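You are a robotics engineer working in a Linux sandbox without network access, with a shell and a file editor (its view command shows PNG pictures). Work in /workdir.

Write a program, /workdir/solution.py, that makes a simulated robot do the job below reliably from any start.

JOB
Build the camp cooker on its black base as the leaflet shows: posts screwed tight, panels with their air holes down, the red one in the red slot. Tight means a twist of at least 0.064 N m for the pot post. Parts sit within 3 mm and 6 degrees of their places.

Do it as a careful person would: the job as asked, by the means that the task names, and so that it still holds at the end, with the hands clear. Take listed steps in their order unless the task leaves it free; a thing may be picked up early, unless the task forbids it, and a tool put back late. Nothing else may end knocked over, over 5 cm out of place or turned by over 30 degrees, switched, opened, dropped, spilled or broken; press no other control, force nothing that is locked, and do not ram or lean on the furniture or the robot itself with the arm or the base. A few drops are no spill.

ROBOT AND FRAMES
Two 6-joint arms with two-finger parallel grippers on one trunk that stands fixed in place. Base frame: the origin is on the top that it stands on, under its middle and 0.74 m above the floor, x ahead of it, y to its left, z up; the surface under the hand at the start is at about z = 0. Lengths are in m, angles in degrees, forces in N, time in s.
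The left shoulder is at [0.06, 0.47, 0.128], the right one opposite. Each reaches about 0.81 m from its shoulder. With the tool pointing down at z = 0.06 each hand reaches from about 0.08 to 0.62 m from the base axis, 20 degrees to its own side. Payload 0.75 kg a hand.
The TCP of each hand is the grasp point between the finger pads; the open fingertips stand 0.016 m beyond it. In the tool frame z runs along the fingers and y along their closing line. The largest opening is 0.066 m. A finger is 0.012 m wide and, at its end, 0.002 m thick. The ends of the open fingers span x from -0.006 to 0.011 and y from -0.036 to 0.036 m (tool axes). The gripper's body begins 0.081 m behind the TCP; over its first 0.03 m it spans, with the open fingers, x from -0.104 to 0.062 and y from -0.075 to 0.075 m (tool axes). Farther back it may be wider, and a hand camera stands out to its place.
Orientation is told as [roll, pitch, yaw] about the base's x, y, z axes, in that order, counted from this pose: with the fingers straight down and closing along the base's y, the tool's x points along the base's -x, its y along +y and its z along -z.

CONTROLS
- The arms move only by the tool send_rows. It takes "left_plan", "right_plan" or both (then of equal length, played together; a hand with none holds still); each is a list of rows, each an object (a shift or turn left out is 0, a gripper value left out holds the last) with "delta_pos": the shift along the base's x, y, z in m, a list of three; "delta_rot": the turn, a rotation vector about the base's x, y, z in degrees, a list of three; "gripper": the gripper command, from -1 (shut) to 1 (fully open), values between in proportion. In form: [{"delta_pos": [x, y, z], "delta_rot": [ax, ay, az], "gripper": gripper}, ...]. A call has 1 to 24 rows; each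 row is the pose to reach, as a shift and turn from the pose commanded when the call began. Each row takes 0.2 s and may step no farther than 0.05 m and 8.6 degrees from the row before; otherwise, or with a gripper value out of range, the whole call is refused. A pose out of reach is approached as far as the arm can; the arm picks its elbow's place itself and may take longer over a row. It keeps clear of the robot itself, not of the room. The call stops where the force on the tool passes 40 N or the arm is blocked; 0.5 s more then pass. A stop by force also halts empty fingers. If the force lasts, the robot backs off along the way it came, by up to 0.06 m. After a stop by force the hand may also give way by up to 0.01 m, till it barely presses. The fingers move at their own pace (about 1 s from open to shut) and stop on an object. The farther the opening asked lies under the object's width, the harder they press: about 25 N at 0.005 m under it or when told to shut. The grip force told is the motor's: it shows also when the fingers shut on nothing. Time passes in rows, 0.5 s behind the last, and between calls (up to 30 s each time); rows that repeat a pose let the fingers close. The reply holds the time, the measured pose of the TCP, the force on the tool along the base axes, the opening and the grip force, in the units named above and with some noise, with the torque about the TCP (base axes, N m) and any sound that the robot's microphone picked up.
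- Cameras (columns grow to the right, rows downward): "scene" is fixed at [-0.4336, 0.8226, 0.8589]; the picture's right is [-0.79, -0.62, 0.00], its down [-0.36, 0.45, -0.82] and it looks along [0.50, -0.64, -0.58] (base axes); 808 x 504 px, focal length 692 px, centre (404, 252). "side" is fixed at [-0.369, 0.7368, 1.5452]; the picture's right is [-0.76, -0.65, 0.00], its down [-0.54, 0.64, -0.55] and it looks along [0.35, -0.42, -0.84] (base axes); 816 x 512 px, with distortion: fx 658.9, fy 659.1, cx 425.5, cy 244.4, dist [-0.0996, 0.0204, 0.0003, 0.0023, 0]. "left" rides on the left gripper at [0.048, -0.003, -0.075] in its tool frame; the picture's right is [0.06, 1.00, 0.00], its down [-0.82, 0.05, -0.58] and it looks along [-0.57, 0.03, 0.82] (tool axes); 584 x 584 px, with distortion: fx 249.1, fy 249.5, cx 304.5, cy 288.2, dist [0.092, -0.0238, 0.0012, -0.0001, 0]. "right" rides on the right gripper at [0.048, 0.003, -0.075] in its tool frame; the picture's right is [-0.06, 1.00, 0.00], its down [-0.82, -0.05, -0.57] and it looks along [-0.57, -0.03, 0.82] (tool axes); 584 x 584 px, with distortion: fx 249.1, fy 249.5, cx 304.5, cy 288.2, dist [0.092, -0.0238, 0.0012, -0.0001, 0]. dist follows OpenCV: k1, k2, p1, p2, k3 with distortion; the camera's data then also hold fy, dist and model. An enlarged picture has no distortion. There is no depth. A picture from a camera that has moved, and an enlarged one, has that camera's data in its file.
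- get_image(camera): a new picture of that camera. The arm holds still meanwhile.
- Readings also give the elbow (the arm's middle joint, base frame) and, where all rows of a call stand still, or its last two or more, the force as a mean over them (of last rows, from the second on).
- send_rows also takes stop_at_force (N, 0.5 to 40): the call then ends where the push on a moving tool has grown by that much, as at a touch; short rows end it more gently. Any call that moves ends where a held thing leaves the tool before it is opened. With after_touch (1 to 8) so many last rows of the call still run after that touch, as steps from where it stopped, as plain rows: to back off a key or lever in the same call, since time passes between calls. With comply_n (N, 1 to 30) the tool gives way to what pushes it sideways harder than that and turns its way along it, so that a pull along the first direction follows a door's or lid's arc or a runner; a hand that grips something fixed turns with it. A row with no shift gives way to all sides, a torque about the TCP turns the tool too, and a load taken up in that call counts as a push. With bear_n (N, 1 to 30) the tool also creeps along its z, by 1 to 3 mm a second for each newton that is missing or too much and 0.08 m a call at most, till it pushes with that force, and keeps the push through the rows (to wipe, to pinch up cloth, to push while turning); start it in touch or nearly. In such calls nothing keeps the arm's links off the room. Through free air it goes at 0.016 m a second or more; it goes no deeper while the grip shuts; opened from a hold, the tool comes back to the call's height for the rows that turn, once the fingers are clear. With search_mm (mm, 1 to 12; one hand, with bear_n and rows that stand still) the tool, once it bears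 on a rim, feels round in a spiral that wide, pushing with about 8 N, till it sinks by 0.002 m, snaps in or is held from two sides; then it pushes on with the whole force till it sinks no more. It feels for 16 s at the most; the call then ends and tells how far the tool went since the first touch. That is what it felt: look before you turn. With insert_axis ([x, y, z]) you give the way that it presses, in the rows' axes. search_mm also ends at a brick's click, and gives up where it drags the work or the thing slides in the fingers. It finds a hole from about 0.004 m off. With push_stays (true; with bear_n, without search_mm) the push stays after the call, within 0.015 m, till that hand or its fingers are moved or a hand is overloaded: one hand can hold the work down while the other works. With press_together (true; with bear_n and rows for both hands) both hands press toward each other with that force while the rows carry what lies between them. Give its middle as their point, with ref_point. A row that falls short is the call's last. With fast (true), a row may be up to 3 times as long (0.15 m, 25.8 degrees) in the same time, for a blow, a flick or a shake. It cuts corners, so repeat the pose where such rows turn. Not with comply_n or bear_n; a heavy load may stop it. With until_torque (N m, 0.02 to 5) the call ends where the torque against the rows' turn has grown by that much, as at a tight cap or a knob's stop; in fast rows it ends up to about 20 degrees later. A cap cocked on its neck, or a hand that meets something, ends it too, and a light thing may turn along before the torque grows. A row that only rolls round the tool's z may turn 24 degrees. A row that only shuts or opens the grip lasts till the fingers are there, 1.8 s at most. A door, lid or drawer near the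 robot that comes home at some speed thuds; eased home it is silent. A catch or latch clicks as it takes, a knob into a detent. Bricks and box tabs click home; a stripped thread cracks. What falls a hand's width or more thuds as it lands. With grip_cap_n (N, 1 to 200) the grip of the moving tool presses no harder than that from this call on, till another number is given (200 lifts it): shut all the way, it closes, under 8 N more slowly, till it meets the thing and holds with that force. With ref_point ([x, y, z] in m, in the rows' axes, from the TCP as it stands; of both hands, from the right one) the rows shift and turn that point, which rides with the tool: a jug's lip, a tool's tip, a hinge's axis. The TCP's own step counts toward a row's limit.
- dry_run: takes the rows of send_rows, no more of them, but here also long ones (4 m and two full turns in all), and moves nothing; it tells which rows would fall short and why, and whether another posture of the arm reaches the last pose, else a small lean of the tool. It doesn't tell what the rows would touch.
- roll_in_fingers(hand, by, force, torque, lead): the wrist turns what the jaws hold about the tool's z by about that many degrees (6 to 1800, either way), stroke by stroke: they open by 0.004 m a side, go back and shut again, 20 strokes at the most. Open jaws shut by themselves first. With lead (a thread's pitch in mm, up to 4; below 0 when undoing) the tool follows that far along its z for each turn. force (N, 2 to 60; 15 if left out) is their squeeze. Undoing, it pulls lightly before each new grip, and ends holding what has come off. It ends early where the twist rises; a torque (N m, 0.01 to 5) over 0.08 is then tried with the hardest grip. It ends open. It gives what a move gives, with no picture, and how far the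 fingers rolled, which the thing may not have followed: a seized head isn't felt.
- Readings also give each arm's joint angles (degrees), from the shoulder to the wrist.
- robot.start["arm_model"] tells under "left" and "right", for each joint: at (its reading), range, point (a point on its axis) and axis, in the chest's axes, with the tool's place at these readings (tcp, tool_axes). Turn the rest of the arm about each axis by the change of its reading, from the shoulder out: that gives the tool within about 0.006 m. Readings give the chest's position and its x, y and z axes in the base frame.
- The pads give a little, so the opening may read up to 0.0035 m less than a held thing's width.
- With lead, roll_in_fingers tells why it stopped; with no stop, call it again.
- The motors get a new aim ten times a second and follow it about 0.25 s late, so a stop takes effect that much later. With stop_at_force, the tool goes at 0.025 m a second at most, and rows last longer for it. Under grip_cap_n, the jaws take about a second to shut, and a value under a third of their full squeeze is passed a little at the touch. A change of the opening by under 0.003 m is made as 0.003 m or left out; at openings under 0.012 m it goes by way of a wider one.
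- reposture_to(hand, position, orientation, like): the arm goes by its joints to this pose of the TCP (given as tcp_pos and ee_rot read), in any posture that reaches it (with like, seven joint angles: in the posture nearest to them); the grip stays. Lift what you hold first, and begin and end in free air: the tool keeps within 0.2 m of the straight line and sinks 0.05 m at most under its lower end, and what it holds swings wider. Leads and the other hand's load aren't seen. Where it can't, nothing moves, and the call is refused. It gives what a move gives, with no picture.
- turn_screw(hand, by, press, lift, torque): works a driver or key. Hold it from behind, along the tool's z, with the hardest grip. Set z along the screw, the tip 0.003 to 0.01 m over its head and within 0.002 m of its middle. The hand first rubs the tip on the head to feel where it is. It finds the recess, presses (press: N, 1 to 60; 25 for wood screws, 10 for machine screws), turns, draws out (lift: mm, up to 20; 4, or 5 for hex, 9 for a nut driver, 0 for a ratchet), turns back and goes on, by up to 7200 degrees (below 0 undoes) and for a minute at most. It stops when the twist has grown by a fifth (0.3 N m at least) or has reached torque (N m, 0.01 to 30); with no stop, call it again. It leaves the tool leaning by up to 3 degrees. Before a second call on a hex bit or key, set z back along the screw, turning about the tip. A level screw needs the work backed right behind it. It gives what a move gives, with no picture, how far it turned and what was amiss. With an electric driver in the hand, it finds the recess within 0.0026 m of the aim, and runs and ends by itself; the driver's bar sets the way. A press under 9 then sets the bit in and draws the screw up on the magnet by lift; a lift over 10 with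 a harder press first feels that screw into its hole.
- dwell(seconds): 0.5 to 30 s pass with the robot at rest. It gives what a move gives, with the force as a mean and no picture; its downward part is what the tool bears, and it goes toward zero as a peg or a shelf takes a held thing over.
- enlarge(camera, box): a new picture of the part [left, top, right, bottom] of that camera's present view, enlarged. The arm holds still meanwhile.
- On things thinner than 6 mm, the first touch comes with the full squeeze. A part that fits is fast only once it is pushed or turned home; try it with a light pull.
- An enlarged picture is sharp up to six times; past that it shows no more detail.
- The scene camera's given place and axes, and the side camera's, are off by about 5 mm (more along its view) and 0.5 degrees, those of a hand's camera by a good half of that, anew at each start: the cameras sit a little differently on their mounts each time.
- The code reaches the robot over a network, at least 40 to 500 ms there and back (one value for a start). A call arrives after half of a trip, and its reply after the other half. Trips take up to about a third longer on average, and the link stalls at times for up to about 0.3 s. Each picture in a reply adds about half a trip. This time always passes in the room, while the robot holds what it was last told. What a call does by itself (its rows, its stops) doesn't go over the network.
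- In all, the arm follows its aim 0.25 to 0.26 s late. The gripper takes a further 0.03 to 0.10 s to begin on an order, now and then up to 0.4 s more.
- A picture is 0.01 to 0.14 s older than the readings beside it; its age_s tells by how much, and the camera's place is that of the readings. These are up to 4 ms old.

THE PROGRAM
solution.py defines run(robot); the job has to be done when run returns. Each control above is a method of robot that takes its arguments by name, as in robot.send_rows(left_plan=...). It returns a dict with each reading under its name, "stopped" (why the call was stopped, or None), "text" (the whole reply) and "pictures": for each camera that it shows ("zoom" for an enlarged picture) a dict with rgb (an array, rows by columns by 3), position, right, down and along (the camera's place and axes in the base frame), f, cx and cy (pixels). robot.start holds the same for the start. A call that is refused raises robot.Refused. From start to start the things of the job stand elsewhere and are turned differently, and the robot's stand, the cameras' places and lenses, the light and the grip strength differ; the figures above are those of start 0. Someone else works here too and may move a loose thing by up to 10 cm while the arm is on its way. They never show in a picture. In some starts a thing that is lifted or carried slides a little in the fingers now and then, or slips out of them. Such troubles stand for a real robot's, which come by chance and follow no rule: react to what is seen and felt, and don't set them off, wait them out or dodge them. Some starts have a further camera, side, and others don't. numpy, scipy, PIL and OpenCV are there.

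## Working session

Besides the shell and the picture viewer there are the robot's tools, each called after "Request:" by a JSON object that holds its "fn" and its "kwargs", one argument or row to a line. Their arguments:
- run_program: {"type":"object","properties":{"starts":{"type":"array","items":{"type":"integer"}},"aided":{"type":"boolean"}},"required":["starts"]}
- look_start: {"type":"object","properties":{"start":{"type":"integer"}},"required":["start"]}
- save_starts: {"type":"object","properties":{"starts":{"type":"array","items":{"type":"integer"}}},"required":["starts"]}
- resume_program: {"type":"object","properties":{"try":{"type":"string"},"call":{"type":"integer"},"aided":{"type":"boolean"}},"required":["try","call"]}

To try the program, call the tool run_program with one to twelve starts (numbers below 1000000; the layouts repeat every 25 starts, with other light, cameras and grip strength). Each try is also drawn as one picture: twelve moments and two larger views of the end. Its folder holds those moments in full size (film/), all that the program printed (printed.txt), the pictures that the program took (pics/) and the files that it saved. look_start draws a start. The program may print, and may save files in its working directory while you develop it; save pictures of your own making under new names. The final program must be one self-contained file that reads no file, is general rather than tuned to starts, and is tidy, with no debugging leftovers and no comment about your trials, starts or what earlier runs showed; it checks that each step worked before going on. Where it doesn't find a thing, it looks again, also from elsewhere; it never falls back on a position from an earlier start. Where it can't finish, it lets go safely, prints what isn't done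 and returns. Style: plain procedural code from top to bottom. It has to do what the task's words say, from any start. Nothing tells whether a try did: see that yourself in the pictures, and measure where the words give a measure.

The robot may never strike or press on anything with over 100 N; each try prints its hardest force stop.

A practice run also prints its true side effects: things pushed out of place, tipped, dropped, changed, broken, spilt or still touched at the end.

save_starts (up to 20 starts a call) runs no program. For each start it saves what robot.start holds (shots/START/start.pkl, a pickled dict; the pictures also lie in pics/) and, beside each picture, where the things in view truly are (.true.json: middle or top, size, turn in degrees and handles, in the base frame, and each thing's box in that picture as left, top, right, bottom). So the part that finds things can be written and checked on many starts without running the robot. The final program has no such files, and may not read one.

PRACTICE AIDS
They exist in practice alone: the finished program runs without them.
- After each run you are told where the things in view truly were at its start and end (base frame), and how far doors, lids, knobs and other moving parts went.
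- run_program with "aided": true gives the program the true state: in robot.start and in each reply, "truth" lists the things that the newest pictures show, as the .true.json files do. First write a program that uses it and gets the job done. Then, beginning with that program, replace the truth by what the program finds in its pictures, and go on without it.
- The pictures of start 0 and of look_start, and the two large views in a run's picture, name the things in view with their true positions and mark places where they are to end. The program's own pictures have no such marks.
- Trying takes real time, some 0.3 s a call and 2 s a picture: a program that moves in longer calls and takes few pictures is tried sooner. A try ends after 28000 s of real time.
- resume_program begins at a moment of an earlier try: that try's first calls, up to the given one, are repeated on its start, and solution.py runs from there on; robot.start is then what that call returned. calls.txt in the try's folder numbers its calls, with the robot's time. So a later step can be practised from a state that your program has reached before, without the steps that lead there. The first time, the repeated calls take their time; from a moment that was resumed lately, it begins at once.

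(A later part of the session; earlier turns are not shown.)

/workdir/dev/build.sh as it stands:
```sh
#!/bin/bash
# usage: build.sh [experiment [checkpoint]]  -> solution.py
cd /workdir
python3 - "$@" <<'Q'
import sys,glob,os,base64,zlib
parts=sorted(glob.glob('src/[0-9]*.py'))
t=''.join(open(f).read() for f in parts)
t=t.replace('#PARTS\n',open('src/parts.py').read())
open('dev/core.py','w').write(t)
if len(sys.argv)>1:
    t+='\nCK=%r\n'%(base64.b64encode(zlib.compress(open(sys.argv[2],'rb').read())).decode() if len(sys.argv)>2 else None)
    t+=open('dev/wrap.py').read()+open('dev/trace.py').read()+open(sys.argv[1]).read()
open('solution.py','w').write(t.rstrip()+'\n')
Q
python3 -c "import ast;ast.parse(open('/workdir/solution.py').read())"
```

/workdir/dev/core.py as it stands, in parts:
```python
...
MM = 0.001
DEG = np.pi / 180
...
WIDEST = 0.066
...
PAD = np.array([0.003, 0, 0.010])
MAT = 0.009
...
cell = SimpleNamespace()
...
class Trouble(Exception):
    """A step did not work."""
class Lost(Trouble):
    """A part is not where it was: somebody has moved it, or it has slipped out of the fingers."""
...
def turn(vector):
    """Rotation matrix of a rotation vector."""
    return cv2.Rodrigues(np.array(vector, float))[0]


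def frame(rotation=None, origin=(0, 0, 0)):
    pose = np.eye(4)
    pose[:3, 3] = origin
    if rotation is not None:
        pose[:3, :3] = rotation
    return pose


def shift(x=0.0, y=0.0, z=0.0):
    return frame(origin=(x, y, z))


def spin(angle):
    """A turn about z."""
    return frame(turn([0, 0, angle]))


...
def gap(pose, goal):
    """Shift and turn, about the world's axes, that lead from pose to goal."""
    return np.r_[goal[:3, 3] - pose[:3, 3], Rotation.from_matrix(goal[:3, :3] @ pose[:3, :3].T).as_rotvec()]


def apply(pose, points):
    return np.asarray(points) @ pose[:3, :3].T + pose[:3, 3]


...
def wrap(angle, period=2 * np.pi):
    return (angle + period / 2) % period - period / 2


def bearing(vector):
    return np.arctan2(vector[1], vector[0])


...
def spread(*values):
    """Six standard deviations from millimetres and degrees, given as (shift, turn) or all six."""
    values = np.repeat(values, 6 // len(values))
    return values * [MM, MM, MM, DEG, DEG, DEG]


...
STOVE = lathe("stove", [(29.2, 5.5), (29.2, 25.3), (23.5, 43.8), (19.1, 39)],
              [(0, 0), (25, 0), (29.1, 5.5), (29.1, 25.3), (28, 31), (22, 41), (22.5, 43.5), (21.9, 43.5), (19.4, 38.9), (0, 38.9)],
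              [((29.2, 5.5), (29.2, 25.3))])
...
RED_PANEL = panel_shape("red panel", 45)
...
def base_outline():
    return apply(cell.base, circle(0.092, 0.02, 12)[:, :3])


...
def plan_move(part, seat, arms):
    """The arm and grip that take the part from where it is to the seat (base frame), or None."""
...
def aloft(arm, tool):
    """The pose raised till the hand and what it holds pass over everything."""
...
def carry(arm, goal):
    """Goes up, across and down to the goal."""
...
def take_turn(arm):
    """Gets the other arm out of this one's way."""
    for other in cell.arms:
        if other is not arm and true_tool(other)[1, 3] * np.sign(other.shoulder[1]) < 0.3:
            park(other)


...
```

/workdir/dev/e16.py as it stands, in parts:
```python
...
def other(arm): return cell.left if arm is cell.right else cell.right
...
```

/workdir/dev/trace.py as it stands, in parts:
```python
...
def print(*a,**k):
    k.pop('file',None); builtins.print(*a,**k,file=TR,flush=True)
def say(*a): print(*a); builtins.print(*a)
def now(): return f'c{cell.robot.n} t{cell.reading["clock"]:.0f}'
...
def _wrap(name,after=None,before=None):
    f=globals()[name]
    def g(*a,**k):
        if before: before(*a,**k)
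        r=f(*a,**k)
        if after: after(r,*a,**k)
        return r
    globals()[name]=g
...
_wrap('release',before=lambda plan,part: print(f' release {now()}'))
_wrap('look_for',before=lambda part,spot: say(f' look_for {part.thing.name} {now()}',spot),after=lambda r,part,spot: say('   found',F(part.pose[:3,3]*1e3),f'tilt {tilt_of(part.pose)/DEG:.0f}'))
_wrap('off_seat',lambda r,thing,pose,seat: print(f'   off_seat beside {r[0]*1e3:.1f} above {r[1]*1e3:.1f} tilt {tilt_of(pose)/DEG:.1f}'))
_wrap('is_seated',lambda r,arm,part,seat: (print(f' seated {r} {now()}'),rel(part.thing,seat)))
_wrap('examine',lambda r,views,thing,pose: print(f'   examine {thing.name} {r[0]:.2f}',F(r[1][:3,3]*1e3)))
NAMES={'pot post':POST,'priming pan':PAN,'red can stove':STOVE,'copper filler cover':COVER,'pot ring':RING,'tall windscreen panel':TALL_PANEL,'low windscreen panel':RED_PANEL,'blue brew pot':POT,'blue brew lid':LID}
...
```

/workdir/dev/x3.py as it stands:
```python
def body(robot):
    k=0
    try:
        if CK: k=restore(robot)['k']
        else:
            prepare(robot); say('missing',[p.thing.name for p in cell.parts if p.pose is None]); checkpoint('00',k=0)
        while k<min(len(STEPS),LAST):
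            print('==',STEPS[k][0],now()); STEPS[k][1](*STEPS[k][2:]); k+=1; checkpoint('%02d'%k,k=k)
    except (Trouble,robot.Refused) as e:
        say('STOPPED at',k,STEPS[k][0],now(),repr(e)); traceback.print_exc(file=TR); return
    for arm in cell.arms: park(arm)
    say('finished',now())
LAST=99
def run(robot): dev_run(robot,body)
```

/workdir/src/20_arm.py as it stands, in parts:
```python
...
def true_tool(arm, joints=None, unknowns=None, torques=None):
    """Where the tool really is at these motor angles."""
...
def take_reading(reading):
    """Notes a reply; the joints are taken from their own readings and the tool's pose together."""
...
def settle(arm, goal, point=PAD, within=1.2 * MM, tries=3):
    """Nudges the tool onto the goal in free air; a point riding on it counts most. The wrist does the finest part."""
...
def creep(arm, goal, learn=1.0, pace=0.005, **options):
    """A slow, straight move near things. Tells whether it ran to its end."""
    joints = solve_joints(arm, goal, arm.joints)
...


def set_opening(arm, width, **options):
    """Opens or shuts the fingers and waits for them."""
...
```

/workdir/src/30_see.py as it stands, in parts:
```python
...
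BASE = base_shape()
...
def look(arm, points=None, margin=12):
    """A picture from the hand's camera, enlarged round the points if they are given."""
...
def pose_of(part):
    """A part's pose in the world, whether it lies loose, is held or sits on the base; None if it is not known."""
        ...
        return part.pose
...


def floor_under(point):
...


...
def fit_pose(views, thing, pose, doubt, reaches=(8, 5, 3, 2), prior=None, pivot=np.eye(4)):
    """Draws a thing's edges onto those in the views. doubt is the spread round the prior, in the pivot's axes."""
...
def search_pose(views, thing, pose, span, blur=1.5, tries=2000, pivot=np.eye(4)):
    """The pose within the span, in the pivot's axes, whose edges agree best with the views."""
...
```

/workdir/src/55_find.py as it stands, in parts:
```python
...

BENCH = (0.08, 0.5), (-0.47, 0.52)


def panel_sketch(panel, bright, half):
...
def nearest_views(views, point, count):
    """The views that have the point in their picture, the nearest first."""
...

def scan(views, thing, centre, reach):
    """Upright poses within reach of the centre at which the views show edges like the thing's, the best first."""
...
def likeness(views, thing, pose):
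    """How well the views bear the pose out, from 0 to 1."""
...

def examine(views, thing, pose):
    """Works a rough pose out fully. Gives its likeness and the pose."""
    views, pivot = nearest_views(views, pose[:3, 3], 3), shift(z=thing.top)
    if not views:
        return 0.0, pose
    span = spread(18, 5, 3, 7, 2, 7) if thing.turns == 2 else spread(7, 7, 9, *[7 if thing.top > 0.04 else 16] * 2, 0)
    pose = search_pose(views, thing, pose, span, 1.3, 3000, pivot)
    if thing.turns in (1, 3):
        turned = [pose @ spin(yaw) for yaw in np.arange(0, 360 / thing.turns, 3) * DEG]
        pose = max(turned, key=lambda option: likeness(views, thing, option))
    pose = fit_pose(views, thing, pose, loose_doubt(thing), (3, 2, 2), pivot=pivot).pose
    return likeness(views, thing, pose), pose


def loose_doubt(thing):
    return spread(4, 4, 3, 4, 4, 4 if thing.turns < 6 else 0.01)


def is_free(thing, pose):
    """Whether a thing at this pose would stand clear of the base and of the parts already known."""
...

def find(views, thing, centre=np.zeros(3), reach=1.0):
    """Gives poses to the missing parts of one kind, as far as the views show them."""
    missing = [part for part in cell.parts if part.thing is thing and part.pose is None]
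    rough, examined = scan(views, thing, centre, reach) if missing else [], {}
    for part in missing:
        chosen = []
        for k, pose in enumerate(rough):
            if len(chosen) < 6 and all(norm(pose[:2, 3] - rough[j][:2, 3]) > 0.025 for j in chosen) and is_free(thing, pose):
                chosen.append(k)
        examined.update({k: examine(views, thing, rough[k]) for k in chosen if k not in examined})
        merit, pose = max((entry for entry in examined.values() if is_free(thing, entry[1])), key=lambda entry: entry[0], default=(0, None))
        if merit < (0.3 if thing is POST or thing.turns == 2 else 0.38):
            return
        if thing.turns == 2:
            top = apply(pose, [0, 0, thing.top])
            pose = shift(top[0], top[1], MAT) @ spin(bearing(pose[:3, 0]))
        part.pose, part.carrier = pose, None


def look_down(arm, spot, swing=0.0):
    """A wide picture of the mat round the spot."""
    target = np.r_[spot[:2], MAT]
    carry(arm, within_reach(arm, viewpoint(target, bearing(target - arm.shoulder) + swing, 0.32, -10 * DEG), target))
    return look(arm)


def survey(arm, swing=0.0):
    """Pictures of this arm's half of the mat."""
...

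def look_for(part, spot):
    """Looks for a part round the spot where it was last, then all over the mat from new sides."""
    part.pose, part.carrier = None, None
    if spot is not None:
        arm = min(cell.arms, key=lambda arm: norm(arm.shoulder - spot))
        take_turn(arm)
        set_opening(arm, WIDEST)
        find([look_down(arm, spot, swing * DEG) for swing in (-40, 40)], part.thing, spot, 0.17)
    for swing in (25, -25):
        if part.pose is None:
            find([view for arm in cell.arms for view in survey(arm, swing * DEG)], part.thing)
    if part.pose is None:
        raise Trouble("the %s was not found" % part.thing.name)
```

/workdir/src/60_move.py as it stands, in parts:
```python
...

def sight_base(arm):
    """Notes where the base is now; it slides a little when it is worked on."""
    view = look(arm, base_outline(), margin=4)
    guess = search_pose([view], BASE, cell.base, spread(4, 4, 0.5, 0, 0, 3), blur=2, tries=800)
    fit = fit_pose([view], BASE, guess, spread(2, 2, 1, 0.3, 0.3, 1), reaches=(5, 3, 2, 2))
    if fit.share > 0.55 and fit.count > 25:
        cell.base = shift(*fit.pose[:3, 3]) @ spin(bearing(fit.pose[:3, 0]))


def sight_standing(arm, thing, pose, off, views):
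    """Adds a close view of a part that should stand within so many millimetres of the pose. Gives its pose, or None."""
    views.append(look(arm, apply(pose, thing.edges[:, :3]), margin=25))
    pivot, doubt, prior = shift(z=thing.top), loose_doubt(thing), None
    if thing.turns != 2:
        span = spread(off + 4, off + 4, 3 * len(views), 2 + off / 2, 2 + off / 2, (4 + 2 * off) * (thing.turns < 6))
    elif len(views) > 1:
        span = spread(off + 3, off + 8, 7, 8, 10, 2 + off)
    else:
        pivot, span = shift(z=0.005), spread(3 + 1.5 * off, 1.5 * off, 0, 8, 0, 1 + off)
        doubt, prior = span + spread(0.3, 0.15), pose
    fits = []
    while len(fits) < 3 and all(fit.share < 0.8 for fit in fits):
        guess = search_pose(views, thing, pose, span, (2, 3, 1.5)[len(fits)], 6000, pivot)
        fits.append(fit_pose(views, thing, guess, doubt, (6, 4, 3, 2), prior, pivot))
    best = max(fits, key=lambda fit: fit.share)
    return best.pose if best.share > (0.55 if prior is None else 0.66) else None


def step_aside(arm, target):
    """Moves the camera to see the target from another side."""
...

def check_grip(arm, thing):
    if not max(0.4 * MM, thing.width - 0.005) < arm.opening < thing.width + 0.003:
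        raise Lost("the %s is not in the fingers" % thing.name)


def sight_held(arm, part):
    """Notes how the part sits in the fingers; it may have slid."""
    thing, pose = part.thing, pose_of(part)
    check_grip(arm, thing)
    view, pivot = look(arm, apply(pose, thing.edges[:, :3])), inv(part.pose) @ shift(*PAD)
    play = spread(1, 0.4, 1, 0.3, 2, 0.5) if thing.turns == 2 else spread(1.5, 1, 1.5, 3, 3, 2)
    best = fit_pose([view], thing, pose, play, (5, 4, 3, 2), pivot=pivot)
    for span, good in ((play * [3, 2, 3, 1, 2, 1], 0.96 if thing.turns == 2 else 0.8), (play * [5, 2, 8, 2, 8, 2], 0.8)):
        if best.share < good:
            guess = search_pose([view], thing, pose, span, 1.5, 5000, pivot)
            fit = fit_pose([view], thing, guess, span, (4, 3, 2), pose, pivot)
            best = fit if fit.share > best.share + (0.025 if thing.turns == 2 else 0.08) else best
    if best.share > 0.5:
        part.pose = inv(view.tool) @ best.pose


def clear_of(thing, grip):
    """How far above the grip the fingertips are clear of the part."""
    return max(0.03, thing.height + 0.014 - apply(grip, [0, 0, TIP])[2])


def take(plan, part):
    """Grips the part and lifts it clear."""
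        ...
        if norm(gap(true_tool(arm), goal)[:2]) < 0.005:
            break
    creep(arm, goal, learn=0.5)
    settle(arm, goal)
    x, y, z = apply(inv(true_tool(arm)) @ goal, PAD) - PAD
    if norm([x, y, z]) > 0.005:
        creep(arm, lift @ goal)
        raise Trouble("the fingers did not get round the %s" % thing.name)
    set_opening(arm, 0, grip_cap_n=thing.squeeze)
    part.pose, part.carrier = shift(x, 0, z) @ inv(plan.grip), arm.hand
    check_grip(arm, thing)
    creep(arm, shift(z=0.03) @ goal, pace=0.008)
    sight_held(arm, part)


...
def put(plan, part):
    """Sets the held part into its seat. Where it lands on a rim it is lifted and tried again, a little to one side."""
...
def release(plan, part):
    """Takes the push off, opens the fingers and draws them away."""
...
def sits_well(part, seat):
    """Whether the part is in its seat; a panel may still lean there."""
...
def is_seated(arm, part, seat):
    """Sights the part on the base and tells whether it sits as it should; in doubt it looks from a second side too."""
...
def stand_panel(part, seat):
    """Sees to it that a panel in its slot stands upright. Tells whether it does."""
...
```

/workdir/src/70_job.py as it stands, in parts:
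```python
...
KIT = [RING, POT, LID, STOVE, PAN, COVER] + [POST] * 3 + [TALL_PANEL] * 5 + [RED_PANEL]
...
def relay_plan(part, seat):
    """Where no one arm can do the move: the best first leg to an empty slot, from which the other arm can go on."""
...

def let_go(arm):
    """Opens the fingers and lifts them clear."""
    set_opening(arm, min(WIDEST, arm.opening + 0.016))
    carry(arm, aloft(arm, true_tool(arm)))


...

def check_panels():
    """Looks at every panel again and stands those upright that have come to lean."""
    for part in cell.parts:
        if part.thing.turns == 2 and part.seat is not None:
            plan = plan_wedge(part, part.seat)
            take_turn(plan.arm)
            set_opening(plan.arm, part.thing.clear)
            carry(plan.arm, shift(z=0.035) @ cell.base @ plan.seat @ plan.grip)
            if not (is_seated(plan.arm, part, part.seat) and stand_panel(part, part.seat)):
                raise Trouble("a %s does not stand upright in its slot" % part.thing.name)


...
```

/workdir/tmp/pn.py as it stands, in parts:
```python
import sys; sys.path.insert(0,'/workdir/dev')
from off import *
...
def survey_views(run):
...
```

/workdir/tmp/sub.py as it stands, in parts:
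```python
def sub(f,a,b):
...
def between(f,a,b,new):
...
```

```bash
cd /workdir && cat > tmp/ed40.py <<'E'
from sub import *
F='src/55_find.py'
sub(F,'BENCH = (0.08, 0.5), (-0.47, 0.52)\n','BENCH = (0.08, 0.5), (-0.47, 0.52)\nRACK_PITCH = 0.045\n')
between(F,'def examine(','def loose_doubt','''def examine(views, thing, pose, racked=False):
    """Works a rough pose out fully. Gives its likeness, which counts more for a panel in line with the others, and the pose."""
    views, pivot = nearest_views(views, pose[:3, 3], 3), shift(z=thing.top)
    if not views:
        return 0.0, pose
    if thing.turns == 2:
        span = spread(2, 11, 3, 7, 1, 1.5) if racked else spread(18, 5, 3, 7, 2, 7)
    else:
        span = spread(7, 7, 9, *[7 if thing.top > 0.04 else 16] * 2, 0)
    pose = search_pose(views, thing, pose, span, 1.3, 3000, pivot)
    if thing.turns in (1, 3):
        turned = [pose @ spin(yaw) for yaw in np.arange(0, 360 / thing.turns, 3) * DEG]
        pose = max(turned, key=lambda option: likeness(views, thing, option))
    pose = fit_pose(views, thing, pose, loose_doubt(thing), (3, 2, 2), pivot=pivot).pose
    return likeness(views, thing, pose) * (1.5 if racked else 1), pose


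''')
between(F,'def find(','def look_down','''def beside_panels():
    """Where a panel would stand in the racks next to those of the loose panels that are known."""
    loose = [part.pose for part in cell.parts if part.thing.turns == 2 and part.pose is not None and part.carrier is None]
    return [pose @ shift(y=side * RACK_PITCH) for pose in loose for side in (1, -1)]


def find(views, thing, last=None):
    """Gives poses to the missing parts of one kind, as far as the views show them; with a last pose, only round that."""
    missing = [part for part in cell.parts if part.thing is thing and part.pose is None]
    if not missing:
        return
    rough, examined = scan(views, thing, *((np.zeros(3), 1.0) if last is None else (last[:3, 3], 0.17))), {}
    for part in missing:
        chosen = []
        for pose in rough:
            if len(chosen) < 6 and all(norm((pose - other)[:2, 3]) > 0.025 for other in chosen) and is_free(thing, pose):
                chosen.append(pose)
        likely = ([] if last is None else [last]) + (beside_panels() if thing.turns == 2 else [])
        for k, pose in enumerate(likely + chosen):
            if pose.tobytes() not in examined and is_free(thing, pose):
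                examined[pose.tobytes()] = examine(views, thing, pose, thing.turns == 2 and k < len(likely))
        merit, pose = max((entry for entry in examined.values() if is_free(thing, entry[1])),
                          key=lambda entry: entry[0], default=(0, None))
        if merit < {"post": 0.3, "tall panel": 0.3, "red panel": 0.18}.get(thing.name, 0.38):
            return
        if thing.turns == 2:
            top = apply(pose, [0, 0, thing.top])
            pose = shift(top[0], top[1], MAT) @ spin(bearing(pose[:3, 0]))
        part.pose, part.carrier = pose, None


''')
between(F,'def look_for(',None,'''def look_for(part, last=None):
    """Looks for a part round the place where it was last, then all over the mat from new sides."""
    part.pose, part.carrier = None, None
    if last is not None:
        spot = last[:3, 3]
        arm = min(cell.arms, key=lambda arm: norm(arm.shoulder - spot))
        take_turn(arm)
        set_opening(arm, WIDEST)
        find([look_down(arm, spot, swing * DEG) for swing in (-40, 0, 40)], part.thing, last)
    for swing in (25, -25):
        if part.pose is None:
            find([view for arm in cell.arms for view in survey(arm, swing * DEG)], part.thing)
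    if part.pose is None:
        raise Trouble("the %s was not found" % part.thing.name)


''')
F='src/60_move.py'
between(F,'def sight_base(','def sight_standing','''def sight_base(arm):
    """Notes where the base is now; it slides a little when it is worked on."""
    view = look(arm, base_outline(), margin=4)
    for span, tries, share, count in ((spread(4, 4, 0.5, 0, 0, 3), 800, 0.55, 25), (spread(40, 40, 0.5, 0, 0, 15), 15000, 0.75, 60)):
        guess = search_pose([view], BASE, cell.base, span, 2, tries)
        fit = fit_pose([view], BASE, guess, spread(2, 2, 1, 0.3, 0.3, 1), reaches=(5, 3, 2, 2))
        if fit.share > share and fit.count > count:
            cell.base = shift(*fit.pose[:3, 3]) @ spin(bearing(fit.pose[:3, 0]))
            return


''')
sub(F,'def sight_standing(arm, thing, pose, off, views):','def sight_standing(arm, thing, pose, off, views, least=0.55):')
sub(F,'best.share > (0.55 if prior is None else 0.66)','best.share > (least if prior is None else max(least, 0.66))')
between(F,'def check_grip(','def clear_of','''def check_grip(arm, thing):
    if cell.reading[arm.hand + "_finger_force"] < 3:
        take_reading(cell.robot.dwell(seconds=1.5))
    if not max(0.4 * MM, thing.width - 0.005) < arm.opening < thing.width + 0.003:
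        raise Lost("the %s is not in the fingers" % thing.name)


def sight_held(arm, part):
    """Notes how the part sits in the fingers, where it may have slid. Tells whether it showed."""
    thing = part.thing
    check_grip(arm, thing)
    view = look(arm, apply(pose_of(part), thing.edges[:, :3]))
    pose, pivot = view.tool @ part.pose, inv(part.pose) @ shift(*PAD)
    play = spread(1, 0.4, 1, 0.3, 2, 0.5) if thing.turns == 2 else spread(1.5, 1, 1.5, 3, 3, 2)
    best = fit_pose([view], thing, pose, play, (5, 4, 3, 2), pivot=pivot)
    least, margin, good = (0.66, 0.025, 0.96) if thing.turns == 2 else (0.6, 0.08, 0.8)
    for span, enough in ((play * [3, 2, 3, 1, 2, 1], good), (play * [5, 2, 8, 2, 8, 2], 0.8)):
        if best.share < enough:
            guess = search_pose([view], thing, pose, span, 1.5, 5000, pivot)
            fit = fit_pose([view], thing, guess, span, (4, 3, 2), pose, pivot)
            best = fit if fit.share > max(least, best.share + margin) else best
    if best.share > 0.5:
        part.pose = inv(view.tool) @ best.pose
    return best.share > 0.5


''')
sub(F,'''    set_opening(arm, 0, grip_cap_n=thing.squeeze)
    part.pose, part.carrier = shift(x, 0, z)''','''    plan.start, plan.gripped = part.pose, true_tool(arm)
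    set_opening(arm, 0, grip_cap_n=thing.squeeze)
    part.pose, part.carrier = shift(x, 0, z)''')
sub(F,'''        sight_base(arm)
        sight_held(arm, part)
        aside =''','''        sight_base(arm)
        if not (sight_held(arm, part) or sight_held(arm, part)):
            raise Trouble("the %s does not show in the fingers" % thing.name)
        aside =''')
F='src/70_job.py'
between(F,'def let_go(','def check_panels','''def let_go(plan, part):
    """Frees the hand after a mishap; what is still in the fingers is first stood back where it was taken. Gives its last pose."""
    arm, last = plan.arm, pose_of(part)
    if part.carrier == arm.hand and arm.opening > 0.4 * MM:
        last = plan.start
        carry(arm, shift(z=0.03) @ plan.gripped)
        settle(arm, shift(z=0.03) @ plan.gripped)
        creep(arm, plan.gripped, learn=0)
    part.pose, part.carrier = None, None
    set_opening(arm, min(WIDEST, arm.opening + 0.016))
    carry(arm, aloft(arm, true_tool(arm)))
    return last


def recover(plan, part):
    """Lets go and finds the part again, at its seat or wherever else it has got to."""
    arm, thing, last = plan.arm, part.thing, let_go(plan, part)
    for place in (cell.base @ plan.seat, last):
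        if part.pose is None and norm((last - place)[:2, 3]) < 0.02 and floor_under(place[:3, 3]) > MAT:
            views = []
            for _ in range(2):
                step_aside(arm, apply(place, [0, 0, thing.top]))
                sight_base(arm)
                pose = sight_standing(arm, thing, place, 8, views, 0.7)
            if pose is not None:
                part.pose, part.carrier = inv(cell.base) @ pose, "base"
    if part.pose is None:
        look_for(part, last)


def fit_part(thing, seat, host=None):
    """Brings a loose part of this kind to its seat (base frame); on a host it follows the host's real place most of the way."""
    loose = [part for part in cell.parts if part.thing is thing and part.seat is None]
    part = min(loose, key=lambda part: np.inf if part.pose is None else norm(gap(pose_of(part), cell.base)[:2]))
    aim = seat
    if host is not None:
        under = next(other for other in cell.parts if other.thing is host)
        aim = shift(*0.7 * apply(under.pose, [0, 0, host.top])[:2]) @ seat
    if thing is RED_PANEL:
        aim = seat @ shift(z=0.008) @ frame(turn([6 * DEG, 0, 0])) @ shift(z=-0.004)
    if part.pose is None:
        look_for(part)
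    for _ in range(7):
        direct = plan_move(part, aim, cell.arms)
        plan = direct or relay_plan(part, aim)
        try:
            take(plan, part)
            put(plan, part)
            release(plan, part)
            is_seated(plan.arm, part, seat if direct else plan.seat)
        except Trouble as trouble:
            print(trouble)
            recover(plan, part)
        if part.carrier == "base" and sits_well(part, seat) and (thing.turns != 2 or stand_panel(part, seat)):
            part.seat = seat
            return
    raise Trouble("the %s would not stay in its seat" % thing.name)


''')
F='dev/trace.py'
sub(F,"before=lambda part,spot: say(f' look_for {part.thing.name} {now()}',spot),after=lambda r,part,spot:","before=lambda part,last=None: say(f' look_for {part.thing.name} {now()}',None if last is None else F(last[:3,3]*1e3)),after=lambda r,part,last=None:")
sub(F,"lambda r,views,thing,pose: print(f'   examine {thing.name} {r[0]:.2f}'","lambda r,views,thing,pose,racked=False: print(f'   examine {thing.name} {racked} {r[0]:.2f}'")
open('/workdir/'+F,'a').write("_wrap('recover',before=lambda plan,part: say(f' RECOVER {part.thing.name} {now()} {__import__(\"sys\").exc_info()[1]!r} open {plan.arm.opening*1e3:.1f}'))\n")
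E
cd tmp && python3 ed40.py && cd .. && dev/build.sh && cat > tmp/pn2.py <<'E'
from pn import *
for s in map(int,sys.argv[1:]):
    run=f'032_start{s}'; vs,d=survey_views(run)
    T=d['start']['truth']; b=[t for t in T if t['name']=='cooker base'][0]
    W=cell.base@inv(shift(b['centre'][0],b['centre'][1],MAT)@spin((b['yaw']+90)*DEG))
    cell.parts=[SimpleNamespace(thing=t,pose=None,carrier=None,seat=None) for t in KIT]
    t0=time.time()
    for th in {t.name:t for t in KIT}.values(): find(vs,th)
    P=sorted([apply(W,t['centre']) for t in T if 'panel' in t['name']],key=lambda p:p[1])
    out=[]
    for p in cell.parts:
        if p.thing.turns==2:
            if p.pose is None: out.append('MISSING '+p.thing.name); continue
            q=min(P,key=lambda q:norm((q-p.pose[:3,3])[:2])); k=[i for i,x in enumerate(P) if x is q][0]
            out.append(f'{p.thing.name[0]}{k}({(p.pose[0,3]-q[0])*1e3:.0f},{(p.pose[1,3]-q[1])*1e3:.0f},{wrap(bearing((inv(W)@p.pose)[:3,0]),np.pi)/DEG:.0f})')
        elif p.pose is None: out.append('MISSING '+p.thing.name)
    print(s,round(time.time()-t0),' '.join(out),flush=True)
E
cd tmp && (OMP_NUM_THREADS=1 python3 pn2.py 100 103 105 106 & OMP_NUM_THREADS=1 python3 pn2.py 109 113 120 123; wait)
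```

```text
100 35 t3(0,3,-0) t2(-0,3,-0) t1(0,3,-0) t4(0,3,-0) t5(-0,3,-0) r0(-2,0,-1)
109 36 t3(1,2,-0) t2(1,2,-0) t1(1,2,-1) t4(1,2,-0) t5(1,2,-0) r0(1,-0,-0)
103 35 MISSING stove t4(1,3,-0) t5(0,3,-0) t3(1,3,-0) t2(1,2,-0) t1(0,3,-1) r0(-2,-0,-0)
113 35 t4(-0,2,-0) t3(-0,2,-0) t2(-0,2,-0) t5(-0,2,-0) t1(-0,2,-0) r0(-0,0,0)
120 34 MISSING ring MISSING stove MISSING cover t4(0,3,-0) t5(0,2,-0) t3(0,2,-0) t2(0,2,-0) t1(0,3,0) r0(-2,-0,-0)
105 36 t4(2,1,-0) t3(2,1,-0) t5(2,1,-0) t2(2,1,-0) t1(1,1,-0) r0(-0,-0,-0)
123 35 MISSING stove t4(1,2,-0) t5(1,2,0) t3(0,1,-0) t2(0,2,-0) t1(-1,1,0) r0(-1,0,0)
106 37 t4(1,2,-0) t5(1,2,-0) t3(1,2,-0) t2(1,2,-0) t1(1,2,0) r0(1,-0,0)
```

```bash
cd /workdir && for s in 100 103 105 106 109 113 120 123; do echo "== $s"; grep -a -m1 '^missing' runs/032_start$s/trace.txt; grep -a 'examine' runs/032_start$s/trace.txt | head -40 | grep -a -E 'stove|cover|ring|pot|lid|pan ' | awk '{printf "%s:%s ", $2,$3}'; echo; grep -a 'look_for' runs/032_start$s/trace.txt; done; ls runs | tail -3; grep -c likely src/55_find.py
```

```text
== 100
missing ['tall panel', 'tall panel', 'red panel']
ring:0.44 ring:0.17 ring:0.12 ring:0.08 ring:0.08 ring:0.09 pot:0.53 pot:0.18 pot:0.18 pot:0.22 pot:0.14 pot:0.11 lid:0.56 lid:0.21 lid:0.08 lid:0.11 lid:0.10 lid:0.11 stove:0.42 stove:0.32 stove:0.13 stove:0.09 stove:0.16 stove:0.11 pan:0.58 pan:0.17 pan:0.16 pan:0.14 pan:0.13 pan:0.11 cover:0.51 cover:0.12 cover:0.13 cover:0.17 cover:0.12 cover:0.15 
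 look_for tall panel c549 t917 None
 look_for tall panel c615 t1021 None
    look_for(part, None)
  File "solution.py", line 1120, in look_for
== 103
missing ['tall panel', 'red panel']
ring:0.51 ring:0.13 ring:0.15 ring:0.08 ring:0.14 ring:0.07 pot:0.51 pot:0.22 pot:0.23 pot:0.18 pot:0.12 pot:0.15 lid:0.58 lid:0.20 lid:0.08 lid:0.11 lid:0.18 lid:0.10 stove:0.44 stove:0.31 stove:0.14 stove:0.13 stove:0.08 stove:0.09 pan:0.64 pan:0.15 pan:0.10 pan:0.19 pan:0.09 pan:0.18 cover:0.48 cover:0.13 cover:0.14 cover:0.15 cover:0.11 cover:0.08 
 look_for tall panel c636 t994 None
 look_for red panel c692 t1087 None
    look_for(part, None)
  File "solution.py", line 1120, in look_for
== 105
missing ['tall panel', 'tall panel']
ring:0.50 ring:0.14 ring:0.16 ring:0.15 ring:0.10 ring:0.13 pot:0.58 pot:0.19 pot:0.21 pot:0.12 pot:0.18 pot:0.10 lid:0.57 lid:0.18 lid:0.09 lid:0.11 lid:0.16 lid:0.12 stove:0.48 stove:0.33 stove:0.13 stove:0.11 stove:0.11 stove:0.13 pan:0.57 pan:0.14 pan:0.15 pan:0.12 pan:0.12 pan:0.12 cover:0.46 cover:0.19 cover:0.18 cover:0.15 cover:0.11 cover:0.08 
== 106
missing ['tall panel', 'red panel']
ring:0.40 ring:0.13 ring:0.08 ring:0.19 ring:0.09 ring:0.09 pot:0.51 pot:0.19 pot:0.23 pot:0.17 pot:0.15 pot:0.11 lid:0.55 lid:0.22 lid:0.15 lid:0.08 lid:0.19 lid:0.07 stove:0.47 stove:0.30 stove:0.11 stove:0.12 stove:0.06 stove:0.10 pan:0.55 pan:0.17 pan:0.16 pan:0.17 pan:0.12 pan:0.12 cover:0.54 cover:0.12 cover:0.12 cover:0.14 cover:0.08 cover:0.07 
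 look_for tall panel c875 t1287 None
 look_for red panel c915 t1358 None
    look_for(part, None)
  File "solution.py", line 1120, in look_for
== 109
missing ['red panel']
ring:0.46 ring:0.13 ring:0.10 ring:0.08 ring:0.20 ring:0.15 pot:0.54 pot:0.23 pot:0.24 pot:0.17 pot:0.15 pot:0.16 lid:0.60 lid:0.20 lid:0.10 lid:0.13 lid:0.14 lid:0.09 stove:0.45 stove:0.33 stove:0.13 stove:0.04 stove:0.15 stove:0.09 pan:0.60 pan:0.17 pan:0.18 pan:0.14 pan:0.13 pan:0.16 cover:0.54 cover:0.12 cover:0.16 cover:0.14 cover:0.13 cover:0.08 
 look_for post c82 t187 [ 0.31 -0.09  0.06]
    look_for(part, spot)
  File "solution.py", line 1120, in look_for
== 113
missing ['tall panel', 'red panel']
ring:0.50 ring:0.15 ring:0.21 ring:0.14 ring:0.10 ring:0.09 pot:0.51 pot:0.19 pot:0.20 pot:0.10 pot:0.17 pot:0.13 lid:0.57 lid:0.21 lid:0.22 lid:0.11 lid:0.18 lid:0.11 stove:0.47 stove:0.30 stove:0.22 stove:0.33 stove:0.07 stove:0.11 pan:0.62 pan:0.13 pan:0.14 pan:0.10 pan:0.17 pan:0.17 cover:0.51 cover:0.19 cover:0.18 cover:0.14 cover:0.16 cover:0.16 
 look_for tall panel c698 t1426 None
    look_for(part, None)
  File "solution.py", line 1120, in look_for
== 120
missing ['ring', 'tall panel', 'red panel']
ring:0.28 ring:0.10 ring:0.12 ring:0.14 ring:0.10 ring:0.07 pot:0.45 pot:0.07 pot:0.09 pot:0.18 pot:0.22 pot:0.03 lid:0.59 lid:0.17 lid:0.27 lid:0.07 lid:0.18 lid:0.16 stove:0.45 stove:0.26 stove:0.15 stove:0.25 stove:0.11 stove:0.11 pan:0.39 pan:0.14 pan:0.16 pan:0.21 pan:0.12 pan:0.17 cover:0.40 cover:0.14 cover:0.15 cover:0.14 cover:0.15 cover:0.08 
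 look_for pan c282 t605 [ 0.19 -0.19  0.  ]
 look_for ring c349 t728 None
== 123
missing ['tall panel', 'red panel']
ring:0.46 ring:0.12 ring:0.15 ring:0.18 ring:0.10 ring:0.05 pot:0.52 pot:0.17 pot:0.24 pot:0.07 pot:0.08 pot:0.18 lid:0.56 lid:0.24 lid:0.10 lid:0.16 lid:0.10 lid:0.10 stove:0.48 stove:0.29 stove:0.09 stove:0.08 stove:0.12 stove:0.10 pan:0.55 pan:0.12 pan:0.11 pan:0.12 pan:0.07 pan:0.15 cover:0.49 cover:0.16 cover:0.15 cover:0.14 cover:0.11 cover:0.09 
 look_for tall panel c548 t1090 None
 look_for red panel c610 t1209 None
    look_for(part, None)
  File "solution.py", line 1120, in look_for
032_start113
032_start120
032_start123
3
```

```bash
cd /workdir/tmp && cat > pn3.py <<'E'
from pn import *
import core
ex=core.examine
def e2(views,thing,pose,racked=False):
    r=ex(views,thing,pose,racked); print('  ',thing.name,f'{r[0]:.2f}',pose[:3,3]*1e3,r[1][:3,3]*1e3); return r
core.examine=e2
for s in (103,):
    run=f'032_start{s}'; vs,d=survey_views(run)
    print([v.id for v in vs],[(i,v['hand']) for i,v in d['views'].items() if v['dist'] is not None][:18])
    print([ [x['id'] for x in f['views']] for f in d['fits'] if f['thing']=='stove'][:3])
    cell.parts=[SimpleNamespace(thing=t,pose=None,carrier=None,seat=None) for t in KIT]
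    find(vs,STOVE)
E
python3 pn3.py; grep -a 'examine stove' ../runs/032_start103/trace.txt | head
```

```text
[6, 14, 15, 16, 28, 29, 30, 31] [(1, 'left'), (2, 'right'), (5, 'right'), (6, 'right'), (14, 'right'), (15, 'right'), (16, 'right'), (17, 'right'), (20, 'left'), (28, 'left'), (29, 'left'), (30, 'left'), (31, 'left'), (216, 'left'), (217, 'left'), (218, 'left'), (219, 'left'), (220, 'right')]
[[15, 16, 17], [15, 17, 16], [29, 30, 31]]
   stove 0.26 [ 440. -210.    9.] [ 442.85 -213.99    7.89]
   stove 0.31 [ 288. -222.    9.] [ 281.08 -214.2     6.14]
   stove 0.15 [ 508. -210.    9.] [ 519.77 -221.63    0.94]
   stove 0.16 [ 416. -338.    9.] [ 409.67 -329.1     5.2 ]
   stove 0.15 [212. 310.   9.] [215.94 320.79   9.53]
   stove 0.09 [ 412. -226.    9.] [ 409.95 -232.57    6.77]
   examine stove 0.44 [441.4 -212.5 4.8]
   examine stove 0.31 [282.0 -213.6 -2.5]
   examine stove 0.14 [387.3 195.6 -1.9]
   examine stove 0.13 [387.1 136.5 6.2]
   examine stove 0.08 [427.1 88.8 11.0]
   examine stove 0.09 [448.3 -270.6 -1.8]
```

```bash
cd /workdir && dev/build.sh dev/x3.py
```

```text
(no output)
```

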